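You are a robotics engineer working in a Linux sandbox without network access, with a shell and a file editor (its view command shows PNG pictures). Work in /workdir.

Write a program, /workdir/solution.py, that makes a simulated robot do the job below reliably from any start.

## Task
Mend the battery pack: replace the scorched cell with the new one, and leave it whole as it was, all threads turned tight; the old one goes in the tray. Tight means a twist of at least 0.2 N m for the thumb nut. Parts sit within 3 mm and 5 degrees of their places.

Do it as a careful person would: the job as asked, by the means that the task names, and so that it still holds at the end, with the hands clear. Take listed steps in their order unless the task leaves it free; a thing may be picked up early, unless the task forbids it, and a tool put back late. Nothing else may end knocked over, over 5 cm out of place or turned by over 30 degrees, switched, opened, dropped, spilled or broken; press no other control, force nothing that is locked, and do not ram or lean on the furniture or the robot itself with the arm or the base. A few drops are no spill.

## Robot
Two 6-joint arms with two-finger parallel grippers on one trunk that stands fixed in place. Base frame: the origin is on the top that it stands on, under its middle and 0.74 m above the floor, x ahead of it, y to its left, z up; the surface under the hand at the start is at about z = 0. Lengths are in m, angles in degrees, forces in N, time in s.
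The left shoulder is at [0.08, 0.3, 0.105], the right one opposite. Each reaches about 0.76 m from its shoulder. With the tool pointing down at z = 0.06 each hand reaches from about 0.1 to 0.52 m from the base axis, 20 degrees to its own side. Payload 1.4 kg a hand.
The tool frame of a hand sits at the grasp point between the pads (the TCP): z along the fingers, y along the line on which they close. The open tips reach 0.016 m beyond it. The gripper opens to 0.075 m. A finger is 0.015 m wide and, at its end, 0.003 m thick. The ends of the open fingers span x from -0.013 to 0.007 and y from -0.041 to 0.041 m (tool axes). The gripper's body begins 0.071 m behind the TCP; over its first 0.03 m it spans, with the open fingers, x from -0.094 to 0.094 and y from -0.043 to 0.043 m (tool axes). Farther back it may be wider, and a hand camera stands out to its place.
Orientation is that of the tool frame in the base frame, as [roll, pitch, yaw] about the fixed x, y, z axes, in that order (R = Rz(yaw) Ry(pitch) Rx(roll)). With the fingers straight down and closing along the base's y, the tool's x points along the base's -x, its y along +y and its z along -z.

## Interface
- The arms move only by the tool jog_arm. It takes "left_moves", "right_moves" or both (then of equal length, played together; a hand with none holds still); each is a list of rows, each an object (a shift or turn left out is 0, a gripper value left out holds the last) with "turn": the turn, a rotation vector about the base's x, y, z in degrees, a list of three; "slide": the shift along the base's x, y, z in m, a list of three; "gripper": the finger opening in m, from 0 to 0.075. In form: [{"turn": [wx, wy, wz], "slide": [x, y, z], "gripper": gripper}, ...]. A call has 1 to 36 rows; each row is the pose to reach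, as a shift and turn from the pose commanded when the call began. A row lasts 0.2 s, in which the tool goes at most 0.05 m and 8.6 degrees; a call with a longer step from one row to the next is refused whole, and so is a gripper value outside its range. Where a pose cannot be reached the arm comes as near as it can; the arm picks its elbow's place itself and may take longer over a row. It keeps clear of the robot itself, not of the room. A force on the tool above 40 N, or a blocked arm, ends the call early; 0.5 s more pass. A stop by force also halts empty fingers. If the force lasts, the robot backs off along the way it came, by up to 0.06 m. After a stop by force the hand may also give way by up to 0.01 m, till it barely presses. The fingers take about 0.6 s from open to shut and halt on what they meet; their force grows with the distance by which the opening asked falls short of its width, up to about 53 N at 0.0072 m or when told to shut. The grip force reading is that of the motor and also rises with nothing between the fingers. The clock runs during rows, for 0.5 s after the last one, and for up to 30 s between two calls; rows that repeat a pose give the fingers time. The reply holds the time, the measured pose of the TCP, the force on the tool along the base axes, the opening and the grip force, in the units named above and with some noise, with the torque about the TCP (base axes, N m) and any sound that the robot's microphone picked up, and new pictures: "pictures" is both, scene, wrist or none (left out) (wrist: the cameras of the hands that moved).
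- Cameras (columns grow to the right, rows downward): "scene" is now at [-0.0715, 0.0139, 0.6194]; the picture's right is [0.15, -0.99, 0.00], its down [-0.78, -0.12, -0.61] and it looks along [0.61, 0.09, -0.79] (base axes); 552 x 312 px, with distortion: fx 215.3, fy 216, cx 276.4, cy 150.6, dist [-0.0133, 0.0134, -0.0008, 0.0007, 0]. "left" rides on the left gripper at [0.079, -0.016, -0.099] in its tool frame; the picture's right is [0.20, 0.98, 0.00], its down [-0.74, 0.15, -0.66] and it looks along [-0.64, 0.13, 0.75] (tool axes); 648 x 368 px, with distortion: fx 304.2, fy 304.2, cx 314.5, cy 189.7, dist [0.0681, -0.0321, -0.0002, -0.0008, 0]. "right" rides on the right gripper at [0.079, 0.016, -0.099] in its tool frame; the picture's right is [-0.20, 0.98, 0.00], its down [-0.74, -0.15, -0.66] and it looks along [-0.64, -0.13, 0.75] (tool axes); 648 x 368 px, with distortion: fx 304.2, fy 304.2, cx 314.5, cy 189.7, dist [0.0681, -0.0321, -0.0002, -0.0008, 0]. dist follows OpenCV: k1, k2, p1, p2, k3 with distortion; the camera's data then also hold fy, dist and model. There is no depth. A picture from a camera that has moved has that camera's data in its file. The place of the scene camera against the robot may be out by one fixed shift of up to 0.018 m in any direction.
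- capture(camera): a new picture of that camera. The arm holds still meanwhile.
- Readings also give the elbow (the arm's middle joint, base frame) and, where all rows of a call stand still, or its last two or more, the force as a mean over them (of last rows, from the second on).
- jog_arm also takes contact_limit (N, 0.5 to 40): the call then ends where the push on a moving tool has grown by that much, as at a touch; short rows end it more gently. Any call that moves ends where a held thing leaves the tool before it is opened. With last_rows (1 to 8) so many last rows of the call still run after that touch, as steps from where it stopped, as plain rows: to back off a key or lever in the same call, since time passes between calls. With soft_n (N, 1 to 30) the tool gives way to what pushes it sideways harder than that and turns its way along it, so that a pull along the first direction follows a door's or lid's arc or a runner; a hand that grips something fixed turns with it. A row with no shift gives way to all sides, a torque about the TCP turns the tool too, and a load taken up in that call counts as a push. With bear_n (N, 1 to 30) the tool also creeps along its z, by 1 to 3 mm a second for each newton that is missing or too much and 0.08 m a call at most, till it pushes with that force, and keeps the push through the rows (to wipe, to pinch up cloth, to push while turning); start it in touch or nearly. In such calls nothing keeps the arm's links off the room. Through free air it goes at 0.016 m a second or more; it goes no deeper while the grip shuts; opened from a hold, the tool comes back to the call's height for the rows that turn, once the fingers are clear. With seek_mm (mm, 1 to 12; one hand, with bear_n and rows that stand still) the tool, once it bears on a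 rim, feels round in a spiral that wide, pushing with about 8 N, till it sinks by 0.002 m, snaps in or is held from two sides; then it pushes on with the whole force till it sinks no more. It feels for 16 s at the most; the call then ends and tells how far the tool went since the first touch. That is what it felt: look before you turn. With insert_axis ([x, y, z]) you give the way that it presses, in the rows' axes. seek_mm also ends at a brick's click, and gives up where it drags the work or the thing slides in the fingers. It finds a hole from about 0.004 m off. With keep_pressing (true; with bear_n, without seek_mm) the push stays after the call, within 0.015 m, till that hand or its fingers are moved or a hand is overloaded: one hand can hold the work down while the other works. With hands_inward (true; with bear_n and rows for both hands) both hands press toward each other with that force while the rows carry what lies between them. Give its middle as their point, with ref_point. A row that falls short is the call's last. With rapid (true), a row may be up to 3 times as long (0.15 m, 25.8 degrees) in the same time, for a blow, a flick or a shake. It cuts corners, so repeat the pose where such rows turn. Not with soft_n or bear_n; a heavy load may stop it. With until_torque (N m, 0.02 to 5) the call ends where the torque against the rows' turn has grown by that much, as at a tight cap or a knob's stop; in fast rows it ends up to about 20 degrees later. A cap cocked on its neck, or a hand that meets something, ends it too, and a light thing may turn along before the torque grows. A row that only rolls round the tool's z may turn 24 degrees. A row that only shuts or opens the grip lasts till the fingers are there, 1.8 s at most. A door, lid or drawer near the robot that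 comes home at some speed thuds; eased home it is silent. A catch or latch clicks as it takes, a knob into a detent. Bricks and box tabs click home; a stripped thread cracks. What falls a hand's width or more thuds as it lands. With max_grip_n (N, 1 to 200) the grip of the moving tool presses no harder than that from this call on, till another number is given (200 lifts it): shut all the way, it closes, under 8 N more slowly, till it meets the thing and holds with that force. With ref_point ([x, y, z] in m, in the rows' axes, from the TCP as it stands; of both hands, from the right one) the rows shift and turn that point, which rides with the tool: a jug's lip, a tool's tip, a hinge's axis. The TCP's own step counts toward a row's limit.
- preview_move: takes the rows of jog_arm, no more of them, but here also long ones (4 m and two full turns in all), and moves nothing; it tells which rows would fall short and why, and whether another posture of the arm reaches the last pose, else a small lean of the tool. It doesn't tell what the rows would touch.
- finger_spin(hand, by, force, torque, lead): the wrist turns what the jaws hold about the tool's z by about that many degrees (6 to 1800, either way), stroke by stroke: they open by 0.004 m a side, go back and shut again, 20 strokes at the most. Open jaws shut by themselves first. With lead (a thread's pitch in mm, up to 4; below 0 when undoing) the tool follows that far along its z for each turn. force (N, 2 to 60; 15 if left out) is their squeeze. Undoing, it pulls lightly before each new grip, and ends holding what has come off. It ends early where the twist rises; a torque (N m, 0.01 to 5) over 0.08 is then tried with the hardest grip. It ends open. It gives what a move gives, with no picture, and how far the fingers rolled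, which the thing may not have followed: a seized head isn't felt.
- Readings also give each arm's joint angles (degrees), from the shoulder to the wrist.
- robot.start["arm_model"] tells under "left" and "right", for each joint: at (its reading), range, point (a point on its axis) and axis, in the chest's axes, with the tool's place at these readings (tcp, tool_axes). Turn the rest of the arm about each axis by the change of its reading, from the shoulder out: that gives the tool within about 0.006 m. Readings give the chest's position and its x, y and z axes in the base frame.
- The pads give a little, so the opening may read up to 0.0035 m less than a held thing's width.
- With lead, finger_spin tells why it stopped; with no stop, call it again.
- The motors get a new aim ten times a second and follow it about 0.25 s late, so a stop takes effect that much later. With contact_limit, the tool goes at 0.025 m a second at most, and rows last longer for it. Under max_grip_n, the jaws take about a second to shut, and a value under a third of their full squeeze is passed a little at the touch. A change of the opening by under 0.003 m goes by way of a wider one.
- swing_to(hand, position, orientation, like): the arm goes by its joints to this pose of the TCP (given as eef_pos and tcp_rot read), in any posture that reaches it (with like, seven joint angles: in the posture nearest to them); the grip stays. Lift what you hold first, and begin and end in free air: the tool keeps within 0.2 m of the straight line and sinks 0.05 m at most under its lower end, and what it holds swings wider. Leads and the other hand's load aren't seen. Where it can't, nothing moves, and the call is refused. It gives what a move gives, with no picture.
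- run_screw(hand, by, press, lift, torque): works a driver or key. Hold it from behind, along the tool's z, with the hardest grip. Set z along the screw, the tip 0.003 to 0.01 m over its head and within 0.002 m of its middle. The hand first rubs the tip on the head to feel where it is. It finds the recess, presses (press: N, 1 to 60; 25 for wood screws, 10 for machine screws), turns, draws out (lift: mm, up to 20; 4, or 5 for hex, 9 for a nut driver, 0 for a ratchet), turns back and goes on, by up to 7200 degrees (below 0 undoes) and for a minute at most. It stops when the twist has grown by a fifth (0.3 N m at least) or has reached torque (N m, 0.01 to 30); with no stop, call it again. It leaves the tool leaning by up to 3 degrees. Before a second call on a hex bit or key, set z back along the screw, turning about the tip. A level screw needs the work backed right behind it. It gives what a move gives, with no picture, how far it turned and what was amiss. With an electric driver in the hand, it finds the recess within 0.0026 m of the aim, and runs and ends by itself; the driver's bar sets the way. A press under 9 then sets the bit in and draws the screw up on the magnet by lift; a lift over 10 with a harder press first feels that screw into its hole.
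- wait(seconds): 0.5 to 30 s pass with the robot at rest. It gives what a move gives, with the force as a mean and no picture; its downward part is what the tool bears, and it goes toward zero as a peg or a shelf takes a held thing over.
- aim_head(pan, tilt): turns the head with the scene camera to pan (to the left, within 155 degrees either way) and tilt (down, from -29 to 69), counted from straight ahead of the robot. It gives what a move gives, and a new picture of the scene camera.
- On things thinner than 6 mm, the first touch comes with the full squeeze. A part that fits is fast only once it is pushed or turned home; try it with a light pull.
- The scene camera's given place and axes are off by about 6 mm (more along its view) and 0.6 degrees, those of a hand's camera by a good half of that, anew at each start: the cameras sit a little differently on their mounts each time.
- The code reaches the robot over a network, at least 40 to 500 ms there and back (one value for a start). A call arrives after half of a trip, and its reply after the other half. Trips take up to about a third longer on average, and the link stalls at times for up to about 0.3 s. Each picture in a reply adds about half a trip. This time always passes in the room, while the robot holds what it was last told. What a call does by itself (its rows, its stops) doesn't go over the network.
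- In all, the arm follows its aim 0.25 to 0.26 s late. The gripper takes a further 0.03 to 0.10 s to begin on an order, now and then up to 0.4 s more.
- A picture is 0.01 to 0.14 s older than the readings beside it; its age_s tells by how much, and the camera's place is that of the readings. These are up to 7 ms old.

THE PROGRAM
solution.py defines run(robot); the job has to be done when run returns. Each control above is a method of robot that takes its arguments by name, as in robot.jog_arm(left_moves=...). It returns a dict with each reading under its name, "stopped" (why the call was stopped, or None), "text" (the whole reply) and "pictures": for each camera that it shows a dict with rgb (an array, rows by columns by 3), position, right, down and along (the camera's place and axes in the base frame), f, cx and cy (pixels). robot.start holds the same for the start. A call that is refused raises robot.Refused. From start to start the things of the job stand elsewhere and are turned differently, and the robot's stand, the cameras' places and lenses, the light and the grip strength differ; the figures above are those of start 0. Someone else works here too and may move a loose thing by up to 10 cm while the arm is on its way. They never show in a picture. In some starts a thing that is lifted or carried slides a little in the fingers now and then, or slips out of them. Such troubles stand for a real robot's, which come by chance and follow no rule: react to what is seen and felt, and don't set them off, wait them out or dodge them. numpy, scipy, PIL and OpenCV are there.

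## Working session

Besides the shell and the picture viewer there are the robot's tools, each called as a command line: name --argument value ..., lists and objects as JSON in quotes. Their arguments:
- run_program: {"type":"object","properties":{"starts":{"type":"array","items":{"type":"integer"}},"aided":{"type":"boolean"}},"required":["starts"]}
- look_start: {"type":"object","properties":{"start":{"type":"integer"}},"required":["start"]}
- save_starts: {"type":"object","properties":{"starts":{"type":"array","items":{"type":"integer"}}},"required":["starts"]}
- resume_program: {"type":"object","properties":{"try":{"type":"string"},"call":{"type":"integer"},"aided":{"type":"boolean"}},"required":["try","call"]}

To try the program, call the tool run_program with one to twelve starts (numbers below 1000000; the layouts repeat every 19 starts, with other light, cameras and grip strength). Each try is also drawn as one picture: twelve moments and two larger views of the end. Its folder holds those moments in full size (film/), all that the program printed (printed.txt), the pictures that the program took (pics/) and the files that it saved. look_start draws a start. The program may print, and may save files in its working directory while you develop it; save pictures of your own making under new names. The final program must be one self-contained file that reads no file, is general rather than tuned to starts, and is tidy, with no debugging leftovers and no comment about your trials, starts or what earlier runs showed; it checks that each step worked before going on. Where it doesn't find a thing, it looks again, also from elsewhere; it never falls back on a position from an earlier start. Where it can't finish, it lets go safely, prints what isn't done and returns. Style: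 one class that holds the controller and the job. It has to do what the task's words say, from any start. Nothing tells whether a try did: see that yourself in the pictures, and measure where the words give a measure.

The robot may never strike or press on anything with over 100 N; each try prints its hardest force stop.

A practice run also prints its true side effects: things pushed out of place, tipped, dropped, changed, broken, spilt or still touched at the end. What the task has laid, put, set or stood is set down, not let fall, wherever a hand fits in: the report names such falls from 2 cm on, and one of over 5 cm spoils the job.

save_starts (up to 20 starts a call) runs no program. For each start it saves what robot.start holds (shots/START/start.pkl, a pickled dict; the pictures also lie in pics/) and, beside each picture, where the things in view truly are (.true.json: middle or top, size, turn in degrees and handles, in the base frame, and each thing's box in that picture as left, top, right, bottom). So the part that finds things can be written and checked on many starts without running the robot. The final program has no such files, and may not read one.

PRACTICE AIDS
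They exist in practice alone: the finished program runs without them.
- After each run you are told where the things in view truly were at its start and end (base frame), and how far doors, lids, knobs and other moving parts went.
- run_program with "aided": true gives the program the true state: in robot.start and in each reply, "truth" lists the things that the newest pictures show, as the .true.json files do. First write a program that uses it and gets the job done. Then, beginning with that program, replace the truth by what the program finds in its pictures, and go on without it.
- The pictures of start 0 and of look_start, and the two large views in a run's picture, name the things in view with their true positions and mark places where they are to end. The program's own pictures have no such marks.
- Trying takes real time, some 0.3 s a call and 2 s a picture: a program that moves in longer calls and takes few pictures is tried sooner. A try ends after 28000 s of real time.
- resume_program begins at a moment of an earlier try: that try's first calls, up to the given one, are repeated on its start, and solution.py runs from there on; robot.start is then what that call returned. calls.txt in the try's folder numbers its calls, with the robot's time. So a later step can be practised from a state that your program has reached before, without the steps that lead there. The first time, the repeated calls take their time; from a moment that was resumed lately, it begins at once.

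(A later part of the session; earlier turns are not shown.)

run_program --starts '[16]' --aided true

```text
start 16: the program ran to its end; ended at 83 s after 21 calls; force stops 0; side effects: pack nut0 is still touched; picture: runs/006_start16/film.png
truly, at the start (base frame, m): pack base middle [0.293, -0.233, 0.047], turned -94.0 degrees; cell middle [0.297, -0.176, 0.038], turned -94.0 degrees; cell middle [0.295, -0.199, 0.038], turned -94.0 degrees; cell middle [0.294, -0.222, 0.038], turned -94.0 degrees; cell middle [0.427, -0.178, 0.033], turned 152.0 degrees; cell middle [0.291, -0.268, 0.038], turned -94.0 degrees; cell middle [0.289, -0.291, 0.038], turned -94.0 degrees; cell spacer middle [0.293, -0.233, 0.067], turned -94.0 degrees; contact board middle [0.293, -0.233, 0.081], turned -94.0 degrees; thumb nut middle [0.299, -0.151, 0.083], turned -94.0 degrees; thumb nut middle [0.288, -0.315, 0.083], turned -94.0 degrees; scorched cell middle [0.292, -0.245, 0.038], turned -94.0 degrees; pack scrap top [0.339, 0.057, 0.004], turned -45.0 degrees; tray middle [0.339, 0.057, 0.018], turned -45.0 degrees; cell holder middle [0.205, 0.007, 0.012], turned -45.0 degrees; leaflet middle [0.703, -0.17, 0.133], turned -53.0 degrees
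truly, at the end (base frame, m): pack base middle [0.294, -0.235, 0.047], turned -94.0 degrees; cell middle [0.298, -0.178, 0.039], turned -93.0 degrees; cell middle [0.296, -0.201, 0.039], turned -94.0 degrees; cell middle [0.295, -0.224, 0.038], turned -94.0 degrees; cell middle [0.292, -0.27, 0.038], turned -93.0 degrees; cell middle [0.29, -0.292, 0.038], turned -94.0 degrees; cell spacer middle [0.294, -0.235, 0.067], turned -94.0 degrees; contact board middle [0.294, -0.235, 0.081], turned -94.0 degrees; thumb nut middle [0.299, -0.154, 0.084], turned 46.0 degrees; thumb nut middle [0.289, -0.317, 0.083], turned -94.0 degrees; scorched cell middle [0.293, -0.247, 0.038], turned -93.0 degrees; pack scrap top [0.339, 0.057, 0.004], turned -45.0 degrees; cell holder middle [0.205, 0.007, 0.012], turned -45.0 degrees; tray middle [0.339, 0.057, 0.018], turned -45.0 degrees; leaflet middle [0.703, -0.17, 0.133], turned -53.0 degrees
 822 [ 5.3  3.1  1.6  0.6 -2.  -3.5] off [ 0.    0.32  0.29  1.45 -0.08 -0.01] play [ 0.    0.01  0.    0.03 -0.   -0.  ] pack [ 286.45 -233.17] -97.5
    truth pack base [0.293, -0.233, 0.047] -94.0 0
#4 move miss [-1.6 -0.  -0.1 -0.3  0.4  0.2]
#5 spot 0.43 0.95 461 [-5.2  2.7 -0.2  0.4  0.1 -0.1] off [ 0.   -0.05  0.72  1.48 -0.3  -3.02] play [-0.07  0.04  0.    0.01 -0.1  -0.14] pack [ 284.24 -235.35] -94.5
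    truth pack base [0.293, -0.233, 0.047] -94.0 0
#6 move miss [ 1.1  0.7 -0.4  0.4 -0.4 -0.4]
#7 spot 0.35 0.86 262 [ 1.8 -3.7 -1.7 -0.3  0.3 -0.1] off [-0.   -0.29  0.87  1.53 -0.26 -3.87] play [ 0.14 -0.15 -0.03  0.09  0.14  0.04] pack [ 284.12 -236.61] -93.7
    truth pack base [0.293, -0.233, 0.047] -94.0 0
#8 move miss [-1.4 -0.9 -0.5 -0.6  0.1  0.5]
#9 spot 0.67 0.92 853 [-0.6  3.   0.6  0.8 -0.2  0.2] off [ 0.   -0.22  0.84  1.62 -0.4  -4.15] play [ 0.07  0.21 -0.11  0.19 -0.26  0.08] pack [ 283.95 -237.17] -93.4
    truth pack base [0.293, -0.233, 0.047] -94.0 0
#10 move miss [ 0.7  1.3  1.8  0.3 -0.6 -0.2]
#11 move miss [ 0.1 -0.7 -0.9 -0.1  0.1 -0.2]
#12 move miss [-0.3  0.3 -0.4  0.   0.1  0.1]
#13 spot 0.68 0.91 876 [-0.2 -0.7  0.  -0.   0.1 -0.1] off [ 0.   -0.14  0.78  1.65 -0.46 -4.21] play [ 0.15  0.11 -0.04  0.09 -0.19  0.04] pack [ 284.19 -237.41] -93.3
    truth pack base [0.293, -0.233, 0.047] -94.0 0
#14 move miss [-0.  -1.6 -3.7 -0.1  0.3 -0.2]
#15 move miss [-0.5 -0.6 -3.3 -0.2  0.3  0. ]
#16 move miss [-0.6 -0.6 -3.2 -0.2  0.3  0. ]
#17 move miss [-0.5 -0.5 -2.9 -0.3  0.3  0. ]
#18 spot 0.66 0.9 874 [ 0.   0.2 -0.9  0.1 -0.   0. ] off [ 0.   -0.15  0.78  1.71 -0.52 -4.28] play [ 0.16  0.1  -0.2   0.27 -0.21  0.06] pack [ 284.07 -237.72] -93.3
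    truth pack base [0.293, -0.233, 0.047] -94.0 0
#18 t=30  tool [ 289.3 -155.4   99.7] F [1.8, 1.6, 9.5] [-0.25, 0.08, -0.02] gap 0.0401 0.1
#19 t=34 gripped tool [ 288.9 -155.2   93.4] F [0.8, -0.3, 4.5] [-0.03, 0.01, -0.01] gap 0.0243 13.7
   !! 20 the arm has no room for the strokes ['fingers rolled: -144.0', 'strokes: 6', 'stopped: the arm has no room for the strokes']
#20 t=82 spun tool [ 285.5 -154.3   93. ] F [0.5, -0.5, 0.4] [0.08, 0.01, -0.22] gap 0.0243 13.8
#21 spot 0.35 0.83 528 [ 1.9  0.1  2.2 -0.2 -0.1  0.6] off [ 0.   -0.26  0.93  1.68 -0.51 -4.21] play [ 0.01  0.09  0.14 -0.12  0.04  0.07] pack [ 284.89 -237.7 ] -92.9
    truth pack base [0.294, -0.235, 0.047] -94.0 0
    truth thumb nut [0.299, -0.154, 0.084] 46.0 0
    truth thumb nut [0.289, -0.317, 0.083] -94.0 0
```

```bash
cd /workdir; d=$(ls -d runs/* | tail -1); head -c 1200 $d/printed.txt
```

```text
#2 move miss [ 2.2  0.2  1.3 -0.2 -0.5  0. ]
#3 spot 0.69 0.88 822 [ 5.3  3.1  1.6  0.6 -2.  -3.5] off [ 0.    0.32  0.29  1.45 -0.08 -0.01] play [ 0.    0.01  0.    0.03 -0.   -0.  ] pack [ 286.45 -233.17] -97.5
    truth pack base [0.293, -0.233, 0.047] -94.0 0
#4 move miss [-1.6 -0.  -0.1 -0.3  0.4  0.2]
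#5 spot 0.43 0.95 461 [-5.2  2.7 -0.2  0.4  0.1 -0.1] off [ 0.   -0.05  0.72  1.48 -0.3  -3.02] play [-0.07  0.04  0.    0.01 -0.1  -0.14] pack [ 284.24 -235.35] -94.5
    truth pack base [0.293, -0.233, 0.047] -94.0 0
#6 move miss [ 1.1  0.7 -0.4  0.4 -0.4 -0.4]
#7 spot 0.35 0.86 262 [ 1.8 -3.7 -1.7 -0.3  0.3 -0.1] off [-0.   -0.29  0.87  1.53 -0.26 -3.87] play [ 0.14 -0.15 -0.03  0.09  0.14  0.04] pack [ 284.12 -236.61] -93.7
    truth pack base [0.293, -0.233, 0.047] -94.0 0
#8 move miss [-1.4 -0.9 -0.5 -0.6  0.1  0.5]
#9 spot 0.67 0.92 853 [-0.6  3.   0.6  0.8 -0.2  0.2] off [ 0.   -0.22  0.84  1.62 -0.4  -4.15] play [ 0.07  0.21 -0.11  0.19 -0.26  0.08] pack [ 283.95 -237.17] -93.4
    truth pack base [0.293, -0.233, 0.047] -94.0 0
#10 move miss [ 0.7  1.3  1.8  0.3 -0.6 -0.2]
#11 move miss [ 0.1 -0.7 -0.9 -0.1  0.1 -0.2]
#12 move miss [-0.3  0.3 -0.4  0.   0.1  0.1]
#13 sp
```

```bash
cd /workdir && ls -la . src tmp runs && cat src/geom.py src/kin.py
```

```text
.:
total 68
drwxr-xr-x  8 agent agent  4096 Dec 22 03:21 .
drwxr-xr-x 22 root  root   4096 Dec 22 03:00 ..
drwxr-xr-x  2 agent agent  4096 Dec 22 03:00 pics
drwxr-xr-x  7 agent agent  4096 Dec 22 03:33 runs
drwxr-xr-x 21 agent agent  4096 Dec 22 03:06 shots
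-rw-r--r--  1 agent agent 30692 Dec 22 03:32 solution.py
drwxr-xr-x  2 agent agent  4096 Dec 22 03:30 src
drwxr-xr-x  3 agent agent  4096 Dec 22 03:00 start0
drwxr-xr-x  2 agent agent  4096 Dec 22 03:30 tmp

runs:
total 28
drwxr-xr-x 7 agent agent 4096 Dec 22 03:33 .
drwxr-xr-x 8 agent agent 4096 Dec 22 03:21 ..
drwxr-xr-x 3 agent agent 4096 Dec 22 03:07 002_start1
drwxr-xr-x 4 agent agent 4096 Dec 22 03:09 003_start17
drwxr-xr-x 4 agent agent 4096 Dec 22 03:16 004_start16
drwxr-xr-x 4 agent agent 4096 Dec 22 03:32 005_start16
drwxr-xr-x 4 agent agent 4096 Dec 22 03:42 006_start16

src:
total 56
drwxr-xr-x 2 agent agent  4096 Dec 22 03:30 .
drwxr-xr-x 8 agent agent  4096 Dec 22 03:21 ..
-rw-r--r-- 1 agent agent  8418 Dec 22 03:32 ctrl.py
-rw-r--r-- 1 agent agent  2325 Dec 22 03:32 devbase.py
-rw-r--r-- 1 agent agent  1431 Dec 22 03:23 geom.py
-rw-r--r-- 1 agent agent  2467 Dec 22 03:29 kin.py
-rw-r--r-- 1 agent agent  1025 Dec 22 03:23 model.py
-rw-r--r-- 1 agent agent  1405 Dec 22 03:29 shapes.py
-rw-r--r-- 1 agent agent 12628 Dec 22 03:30 vision.py

tmp:
total 155060
drwxr-xr-x 2 agent agent     4096 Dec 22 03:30 .
drwxr-xr-x 8 agent agent     4096 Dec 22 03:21 ..
-rw-r--r-- 1 agent agent     3230 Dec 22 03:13 base.py
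-rw-r--r-- 1 agent agent     3170 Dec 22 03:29 dev.py
-rw-r--r-- 1 agent agent      789 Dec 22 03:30 e1.py
-rw-r--r-- 1 agent agent 78626443 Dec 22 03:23 fits.pkl
-rw-r--r-- 1 agent agent 72626287 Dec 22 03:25 fits2.pkl
-rw-r--r-- 1 agent agent     2373 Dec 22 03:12 kin.py
-rw-r--r-- 1 agent agent  1124023 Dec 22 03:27 m.png
-rw-r--r-- 1 agent agent   898080 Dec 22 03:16 m2.png
-rw-r--r-- 1 agent agent   911083 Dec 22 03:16 m3.png
-rw-r--r-- 1 agent agent      692 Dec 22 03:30 mk.py
-rw-r--r-- 1 agent agent      707 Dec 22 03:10 mont.py
-rw-r--r-- 1 agent agent  2364969 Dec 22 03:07 scenes0.png
-rw-r--r-- 1 agent agent  2148267 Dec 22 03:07 scenes1.png
-rw-r--r-- 1 agent agent     1330 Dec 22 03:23 t1.py
-rw-r--r-- 1 agent agent     1534 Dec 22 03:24 t2.py
-rw-r--r-- 1 agent agent      763 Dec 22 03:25 t3.py
-rw-r--r-- 1 agent agent      744 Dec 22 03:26 t4.py
-rw-r--r-- 1 agent agent     4008 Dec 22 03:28 t5.py
-rw-r--r-- 1 agent agent      447 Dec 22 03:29 t6.py
-rw-r--r-- 1 agent agent     1055 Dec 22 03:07 tab.py
-rw-r--r-- 1 agent agent     1120 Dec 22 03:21 tri.py
import cv2
import numpy as np
from scipy import ndimage
from scipy.spatial.transform import Rotation
from types import SimpleNamespace as Record

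MM = 0.001
X, Y, Z = np.eye(3)


# ---------------------------------------------------------------- rigid motions

def rotation(vector):
    return cv2.Rodrigues(np.asarray(vector, float))[0]


def rotvec(matrix):
    return Rotation.from_matrix(matrix[:3, :3]).as_rotvec()


def pose(place=(0, 0, 0), turn=None):
    result = np.eye(4)
    result[:3, 3] = place
    if turn is not None:
        result[:3, :3] = turn
    return result


def inverse(frame):
    return pose(-frame[:3, :3].T @ frame[:3, 3], frame[:3, :3].T)


def apply(frame, points):
    return np.asarray(points) @ frame[:3, :3].T + frame[:3, 3]


def nudged(frame, step):
    """The frame shifted by step[:3] and turned about its own origin by step[3:]."""
    return pose(frame[:3, 3] + step[:3], rotation(step[3:]) @ frame[:3, :3])


def difference(goal, frame):
    """The step that takes frame to goal."""
    return np.r_[goal[:3, 3] - frame[:3, 3], rotvec(goal[:3, :3] @ frame[:3, :3].T)]


def flat(x, y, yaw=0.0, z=0.0):
    return pose((x, y, z), rotation(Z * yaw))


def heading(frame):
    return np.arctan2(frame[1, 0], frame[0, 0])


def spread(*sizes):
    """Standard deviations of a pose, given in mm (three) and degrees (three)."""
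    return np.r_[np.array(sizes[:3]) * MM, np.radians(sizes[3:])]


# ---------------------------------------------------------------- the arm's geometry

SHOULDER, UPPER_ARM, FOREARM, WRIST = 0.02, 0.264, np.array([0.245, 0, 0.06]), 0.0706
HAND = np.array([0.044, 0, 0.1697])
LIMITS = np.radians([[-145, -85, 8, -85.5, -85, -114], [145, 115, 170, 85.5, 85, 114]])
FRICTION = np.radians([0.28, 0.5, 0.65, 0.38, 0.15, 0.3])
PLAY = np.radians([0.5, 0.25, 0.25, 0.3, 0.35, 0.45])


def forward(foot, joints):
    """The tool's frame, and per joint its axis and a point on that."""
    turn = rotation(Z * joints[0])
    pitches = np.cumsum(joints[1:4]) - [0, np.pi / 2, np.pi / 2]
    links = [turn @ rotation(Y * pitch) for pitch in pitches]
    points = foot + np.cumsum([0 * X, turn @ X * SHOULDER, links[0] @ Z * UPPER_ARM,
                               links[1] @ FOREARM, links[2] @ X * WRIST, 0 * X], axis=0)
    hand = links[2] @ rotation(Z * joints[4]) @ rotation(Y * np.pi / 2) @ rotation(Z * joints[5])
    axes = np.array([Z, turn @ Y, turn @ Y, turn @ Y, links[2] @ Z, hand @ Z])
    return pose(points[-1] + hand @ HAND, hand), axes, points


def backward(foot, tool):
    """The joint angles for a tool frame; NaN beyond the arm's length."""
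    wrist = tool[:3, 3] - tool[:3, :3] @ HAND - foot
    turn = np.arctan2(wrist[1], wrist[0])
    rest = rotation(-Z * turn) @ tool[:3, :3] @ rotation(-Y * np.pi / 2)
    pitch = np.arctan2(-rest[2, 0], rest[0, 0])
    out = np.hypot(*wrist[:2]) - SHOULDER - WRIST * np.cos(pitch)
    up = wrist[2] + WRIST * np.sin(pitch)
    lower = np.linalg.norm(FOREARM)
    cosine = (out ** 2 + up ** 2 - UPPER_ARM ** 2 - lower ** 2) / (2 * UPPER_ARM * lower)
    bend = np.arccos(cosine) if abs(cosine) < 1 else np.nan
    shoulder = np.arctan2(out, up) - np.arctan2(lower * np.sin(bend), UPPER_ARM + lower * np.cos(bend))
    elbow = bend + np.arctan2(FOREARM[2], FOREARM[0])
    return np.array([turn, shoulder, elbow, pitch - shoulder - elbow + np.pi / 2,
                     np.arcsin(rest[1, 0].clip(-1, 1)), np.arctan2(-rest[1, 2], rest[1, 1])])


def slack(joints):
    """How far the joints are from their nearest end, in degrees."""
    room = np.minimum(joints - LIMITS[0], LIMITS[1] - joints)
    return -99.0 if np.isnan(room).any() else np.degrees(room.min())


def downward(place, yaw, lean=0.0):
    """A tool frame, fingers down, whose camera looks along yaw; lean swings the fingers that way."""
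    return pose(place, rotation(Z * yaw) @ rotation(Y * (np.pi - lean)))
```

```bash
cd /workdir && cat src/model.py src/shapes.py src/vision.py
```

```text
# ---------------------------------------------------------------- what the parts look like

TABLE, BLACK, METAL, GREEN, TEAL, ORANGE, RED, BROWN, WOOD, SLEEVE = range(10)
# Per paint: log brightness, log red/green and log blue/green, all against the grey bench.
PAINT = np.array([[0, 0, 0], [-1.1, 0, 0], [0, 0, 0], [-0.75, -0.8, -0.5], [-0.6, -0.95, -0.05],
                  [-0.35, 0.7, -0.75], [-0.5, 1.15, -0.1], [-1.0, 0.3, -0.35], [0, 0.25, -0.5],
                  [-0.7, -0.6, -0.1]])
LEEWAY = np.array([[0.5, 0.15, 0.15], [0.55, 0.2, 0.2], [0.6, 0.15, 0.15], [0.6, 0.3, 0.25],
                   [0.6, 0.4, 0.2], [0.6, 0.25, 0.35], [0.6, 0.35, 0.25], [0.5, 0.25, 0.25],
                   [0.5, 0.15, 0.25], [0.6, 0.7, 0.3]])


def block(x, y, length, width, foot, top, paint):
    return [x * MM, y * MM, length * MM / 2, width * MM / 2, foot * MM, top * MM, paint, 0]


def rod(x, y, diameter, foot, top, paint):
    return [x * MM, y * MM, diameter * MM / 2, diameter * MM / 2, foot * MM, top * MM, paint, 1]


# Shapes are in the pack's frame: origin on the bench under its middle, x from the red end on.
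SLOTS = (np.arange(6) - 2.5) * 23
POSTS = (-82, 82)
BASE = [block(0, 0, 195.4, 51.8, 0, 6, BLACK), block(0, 0, 143, 24.7, 6, 29.5, BLACK),
        block(-94, 0, 4, 44, 6, 6.2, RED)] + [rod(x, 0, 12.8, 6, 60.3, METAL) for x in POSTS]
STUDS = [rod(x, 0, 5, 60.3, 94, METAL) for x in POSTS]
SPACER = [block(0, 0, 179, 26.7, 60.3, 73, ORANGE)]
BOARD = [block(0, 0, 181.3, 26.7, 73, 75, GREEN), block(0, 3, 43.8, 16.5, 75, 87.6, BLACK),
         block(-54.1, 2.5, 12.7, 12.7, 75, 83.6, RED), block(54.1, 2.5, 12.7, 12.7, 75, 83.6, BLACK)] \
    + [rod(x, 2.5, 5, 83.6, 85, METAL) for x in (-54.1, 54.1)] \
    + [block(x, -9, 33, 5, 75, 75.2, METAL) for x in (-23, 23)] \
    + [block(x, y, 6, 4, 75, 76, BLACK) for x in (-34.7, 34.7) for y in (-0.9, 7.1)]
NUTS = [rod(x, 0, 25.2, 79.7, 89.3, METAL) for x in POSTS]
CELLS = [rod(x, 0, 18, 29.5, 71, SLEEVE) for x in SLOTS]

# A finger's outline in the tool's frame, y counted outward from its pad, and the hand's bulk.
FINGER = np.array([[-39.6, 1.35, -23.7], [-6.1, -0.55, 13], [7.6, 0.2, 16], [6.25, 2.6, 15.8],
                   [6.35, 7.45, -11.85], [6.6, 24, -51.8]]) * MM
FINGER_ROOT = np.array([[-85, 4, -70], [-85, 26, -70], [7, 4, -63], [7, 26, -63]]) * MM
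CARRIAGE = np.array([[x, y, z] for x in (10, -40) for y in (-24, 38) for z in (-64, -70)]) * MM


# ---------------------------------------------------------------- fitting shapes to pictures

def develop(picture, frame):
    """A picture freed of distortion and colour cast, with its camera's frame."""
    lens = np.array([[picture["f"], 0, picture["cx"]],
                     [0, picture.get("fy", picture["f"]), picture["cy"]], [0, 0, 1]])
    height, width = picture["rgb"].shape[:2]
    maps = cv2.initUndistortRectifyMap(lens, np.asarray(picture.get("dist", np.zeros(5)), float),
                                       None, lens, (width, height), cv2.CV_32FC1)
    rgb = cv2.remap(picture["rgb"].astype(np.float32), *maps, cv2.INTER_CUBIC).clip(0) + 8
    seen = (maps[0] > 1) & (maps[0] < width - 2) & (maps[1] > 1) & (maps[1] < height - 2)
    pixels = rgb[::4, ::4][seen[::4, ::4]]
    light = pixels.mean(1)
    pixels = pixels[(light > np.percentile(light, 35)) & (np.ptp(pixels, axis=1) < 0.4 * light)]
    rgb /= np.median(pixels, axis=0)
    return Record(rgb=rgb, tone=tones(cv2.GaussianBlur(rgb, (0, 0), 0.7)), lens=lens, seen=seen,
                  frame=frame)


def tones(rgb):
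    return np.log(np.stack([rgb.mean(-1), rgb[..., 0] / rgb[..., 1], rgb[..., 2] / rgb[..., 1]], -1))


def likeness(tone, paint):
    off = (tone - PAINT[paint]) / LEEWAY[paint]
    off[..., 0] *= np.where(off[..., 0] < 0, 0.7, 1)
    return np.exp(-0.5 * (off ** 2).sum(-1))


def project(view, points):
    local = apply(inverse(view.frame), points)
    depth = np.maximum(local[..., 2:], 0.005)
    return local[..., :2] / depth * np.diag(view.lens)[:2] + view.lens[:2, 2]


def rays(view, pixels):
    plane = (np.asarray(pixels) - view.lens[:2, 2]) / np.diag(view.lens)[:2]
    return np.concatenate([plane, np.ones_like(plane[..., :1])], -1) @ view.frame[:3, :3].T


def on_level(view, pixels, height):
    way = rays(view, pixels)
    return view.frame[:3, 3] + way * (height - view.frame[2, 3]) / np.minimum(way[..., 2:], -1e-3)


def sample(image, pixels):
    grid = pixels.reshape(-1, 2).T[::-1]
    layers = image.reshape(*image.shape[:2], -1)
    values = [ndimage.map_coordinates(layers[..., k], grid, np.float32, order=1)
              for k in range(layers.shape[2])]
    return np.stack(values, -1).reshape(*pixels.shape[:-1], *image.shape[2:])


def visible(view, pixels):
    index = np.rint(pixels).astype(int)
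    inside = index.clip(0, np.array(view.seen.shape[::-1]) - 1)
    return view.seen[inside[..., 1], inside[..., 0]] & (index == inside).all(-1)


def cast(view, bodies, pixels):
    """Depth, paint and body number of what the pixels would show of (shape, frame) bodies."""
    depth = np.full(len(pixels), 9.0)
    paint, owner = np.full(len(pixels), TABLE), np.full(len(pixels), -1)
    for number, (shape, frame) in enumerate(bodies):
        eye = apply(inverse(frame), view.frame[:3, 3])
        way = (rays(view, pixels) @ frame[:3, :3])[:, None] + 1e-12
        start = eye[:2] - shape[:, :2]
        sides = (np.stack([-shape[:, 2:4], shape[:, 2:4]]) - start)[:, None] / way[..., :2]
        enter, leave = sides.min(0).max(-1), sides.max(0).min(-1)
        square = (way[..., :2] ** 2).sum(-1)
        middle = -(way[..., :2] * start).sum(-1) / square
        chord = middle ** 2 - ((start ** 2).sum(-1) - shape[:, 2] ** 2) / square
        half = np.where(chord > 0, np.sqrt(np.abs(chord)), -1)
        enter = np.where(shape[:, 7] > 0, middle - half, enter)
        leave = np.where(shape[:, 7] > 0, middle + half, leave)
        levels = (shape[:, 4:6].T - eye[2])[:, None] / way[..., 2]
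        enter, leave = np.maximum(enter, levels.min(0)), np.minimum(leave, levels.max(0))
        enter = np.where((enter < leave) & (enter > 0), enter, 9.0)
        nearer = enter.min(1) < depth
        depth[nearer] = enter.min(1)[nearer]
        paint[nearer] = shape[enter.argmin(1), 6][nearer]
        owner[nearer] = number
    return depth, paint, owner


def outline(shape, eye, step):
    """Points on the edges of a shape, their directions and their solids, in the shape's frame."""
    points, ways, solids = [], [], []
    for number, (x, y, a, b, foot, top, _, is_round) in enumerate(shape):
        lines = []
        if is_round:
            angle = np.linspace(0, 2 * np.pi, max(10, int(2 * np.pi * a / step)), endpoint=False)
            ring = np.stack([np.cos(angle), np.sin(angle), 0 * angle], -1)
            for level in (foot, top):
                points.append(ring * a + [x, y, level])
                ways.append(np.cross(Z, ring))
            offset = eye[:2] - [x, y]
            half = np.arccos(min(1, a / max(np.hypot(*offset), 1e-6)))
            corners = [(x + a * np.cos(t), y + a * np.sin(t))
                       for t in np.arctan2(offset[1], offset[0]) + np.array([-half, half])]
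        else:
            corners = [(x - a, y - b), (x + a, y - b), (x + a, y + b), (x - a, y + b)]
            lines = [((*corners[k - 1], level), (*corners[k], level))
                     for k in range(4) for level in ((top,) if top - foot < MM else (foot, top))]
        for begin, end in np.array(lines + [((*c, foot), (*c, top)) for c in corners]):
            length = np.linalg.norm(end - begin)
            margin = min(2 * MM, length / 4)
            along = np.linspace(margin, length - margin, int(length / step))
            points.append(begin + along[:, None] * (end - begin) / length)
            ways.append(np.tile((end - begin) / length, (len(along), 1)))
        solids += [number] * (sum(map(len, points)) - len(solids))
    return np.vstack(points), np.vstack(ways), np.array(solids)


def normals(view, points, ways):
    pixels = project(view, points)
    along = project(view, points + ways * 1e-4) - pixels
    along /= np.linalg.norm(along, axis=1, keepdims=True) + 1e-12
    return pixels, along[:, ::-1] * [1, -1]


def borders(view, shape, frame, others):
    """The visible borders between two paints: points, directions and the paints at both sides."""
    eye = apply(inverse(frame), view.frame[:3, 3])
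    step = 3.5 * np.linalg.norm(eye - [0, 0, shape[:, 5].max()]) / view.lens[0, 0]
    points, ways, solids = outline(shape, eye, step)
    pixels, across = normals(view, apply(frame, points), ways @ frame[:3, :3].T)
    keep = visible(view, pixels + 3 * across) & visible(view, pixels - 3 * across)
    points, ways, solids, pixels, across = (a[keep] for a in (points, ways, solids, pixels, across))
    probes = pixels + np.array([-2.5, -0.3, 0.3, 2.5])[:, None, None] * across
    depth, paint, owner = (a.reshape(4, -1) for a in
                           cast(view, [(shape, frame)] + list(others), probes.reshape(-1, 2)))
    own = apply(inverse(view.frame) @ frame, points)[:, 2]
    touch = (np.abs(depth - own) < 0.025 * own) & (paint == shape[solids, 6]) & (owner == 0)
    keep = ((touch[1] | touch[2]) & (depth[1:3].min(0) > 0.975 * own) & (paint[1] != paint[2])
            & (paint[0] == paint[1]) & (paint[2] == paint[3]))
    return Record(points=points[keep], ways=ways[keep], paints=paint[1:3, keep], solids=solids[keep])


def match(view, pixels, across, paints, reach):
    """Per border point: how far off the likeliest edge lies, in pixels, and how sure that is."""
    offsets = np.arange(-reach - 3, reach + 4.0)
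    line = pixels[:, None] + offsets[:, None] * across[:, None]
    along = (across[:, ::-1] * [1, -1])[:, None]
    profile = sum(sample(view.rgb, line + k * along) for k in (-1, 0, 1)) / 3 + 1e-3
    tone = tones(profile)
    colour = np.exp(np.stack([PAINT[:, 1], 0 * PAINT[:, 1], PAINT[:, 2]], -1))
    colour *= (np.exp(PAINT[:, 0]) / colour.mean(1))[:, None]
    change = colour[paints[1]] - colour[paints[0]]
    grey = np.isin(paints, (TABLE, METAL)).all(0)
    change[grey] = 1
    change /= np.linalg.norm(change, axis=1, keepdims=True)
    slope = ((profile[:, 4:-2] - profile[:, 2:-4]) * change[:, None]).sum(-1)
    slope[grey] = np.abs(slope[grey])
    peak = np.zeros(slope.shape, bool)
    peak[:, 1:-1] = (slope[:, 1:-1] >= slope[:, :-2]) & (slope[:, 1:-1] > slope[:, 2:])
    strength = (np.maximum(slope, 0) / (0.3 + 0.7 * profile[:, 3:-3].mean(-1).clip(0, 1))) ** 2
    sides = (likeness(tone[:, 1:-5], paints[0][:, None]) + 0.05) \
        * (likeness(tone[:, 5:-1], paints[1][:, None]) + 0.05)
    clear = visible(view, line[:, 1:-5]) & visible(view, line[:, 5:-1])
    score = peak * clear * strength / (strength + 0.12 ** 2) * sides ** 0.5
    best = (score * np.exp(-0.7 * (offsets[3:-3] / reach) ** 2)).argmax(1).clip(1, 2 * reach - 1)
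    row = np.arange(len(best))
    before, at, after = (slope[row, best + k] for k in (-1, 0, 1))
    fine = (0.5 * (before - after) / np.minimum(before - 2 * at + after, -1e-6)).clip(-0.5, 0.5)
    return best - reach + fine, score[row, best]


def fit(view, shape, guess, doubt, others=(), reaches=(9, 6, 4, 3, 2), start=None, edges=None):
    """Moves a shape from a guess, as far as the doubt allows, till its edges meet the picture's."""
    frame = guess if start is None else start
    belief = np.diag(doubt ** -2.0) if doubt.ndim == 1 else np.linalg.inv(doubt)
    result = Record(frame=frame, support=0.0, count=0, certainty=np.zeros((6, 6)))
    for reach in reaches:
        found = edges or borders(view, shape, frame, others)
        if len(found.points) < 8:
            break
        pixels, across = normals(view, apply(frame, found.points), found.ways @ frame[:3, :3].T)
        offset, sure = match(view, pixels, across, found.paints, reach)
        goal = pixels + offset[:, None] * across
        for tolerance in (1.5, 1.0, 0.7, 0.6):
            now = project(view, apply(frame, found.points))
            miss = ((goal - now) * across).sum(1)
            slopes = np.stack([((project(view, apply(nudged(frame, 1e-5 * e), found.points)) - now)
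                                * across).sum(1) / 1e-5 for e in np.eye(6)], 1)
            weight = sure * (1 - (miss / (tolerance * reach + 0.3)).clip(-1, 1) ** 2) ** 2 \
                / (0.4 * reach + 0.4) ** 2
            certainty = slopes.T @ (weight[:, None] * slopes)
            frame = nudged(frame, np.linalg.solve(
                certainty + belief, slopes.T @ (weight * miss) + belief @ difference(guess, frame)))
        good = (sure > 0.15) & (np.abs(miss) < 1)
        result = Record(frame=frame, support=good.mean(), count=good.sum(), certainty=certainty,
                        edges=found, goal=goal, across=across, sure=sure, miss=miss)
    return result


def search(view, shape, guess, span, turns=(0,), others=()):
    """The place on the level near a guess where the shape's paints match best, and that match."""
    best, place = -1.0, guess
    size = np.linalg.norm(guess[:3, 3] - view.frame[:3, 3]) / view.lens[0, 0]
    blurred = cv2.GaussianBlur(view.tone, (0, 0), 1.0)
    maps = {}
    for turn in turns:
        frame = nudged(guess, np.r_[0, 0, 0, Z * turn])
        corners = project(view, apply(frame, outline(shape, Z, 0.004)[0]))
        low, high = corners.min(0) - 5, corners.max(0) + 5
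        pixels = low + np.random.default_rng(0).random((1500, 2)) * (high - low)
        depth, paint, owner = cast(view, [(shape, frame)] + list(others), pixels)
        points = view.frame[:3, 3] + rays(view, pixels) * depth[:, None]
        points[owner < 0] = on_level(view, pixels[owner < 0], 0)
        groups = [np.nonzero((paint == p) & (owner <= 0))[0][:60] for p in range(len(PAINT))]
        centre = np.zeros(3)
        for reach, step in ((span, max(4 * size, span / 12)), (max(4 * size, span / 12), 1.5 * size)):
            axis = np.arange(-np.ceil(reach / step), np.ceil(reach / step) + 1) * step
            shifts = centre + np.stack(np.meshgrid(axis, axis, [0]), -1).reshape(-1, 3)
            total, weight = 0, 0
            for p, group in enumerate(groups):
                if len(group) < 3:
                    continue
                if p not in maps:
                    maps[p] = np.where(view.seen, likeness(blurred, p), 0.25)
                at = project(view, points[group] + shifts[:, None])
                value = np.where(visible(view, at), sample(maps[p], at), 0.25)
                total, weight = total + value.mean(1) * len(group) ** 0.5, weight + len(group) ** 0.5
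            score = total / max(weight, 1) + np.zeros(len(shifts))
            centre = shifts[score.argmax()]
        if score.max() > best:
            best, place = score.max(), nudged(frame, np.r_[centre, 0, 0, 0])
    return place, best


def camera_frame(picture):
    axes = np.stack([picture["right"], picture["down"], picture["along"]], 1)
    return pose(picture["position"], Rotation.from_matrix(axes).as_matrix())
```

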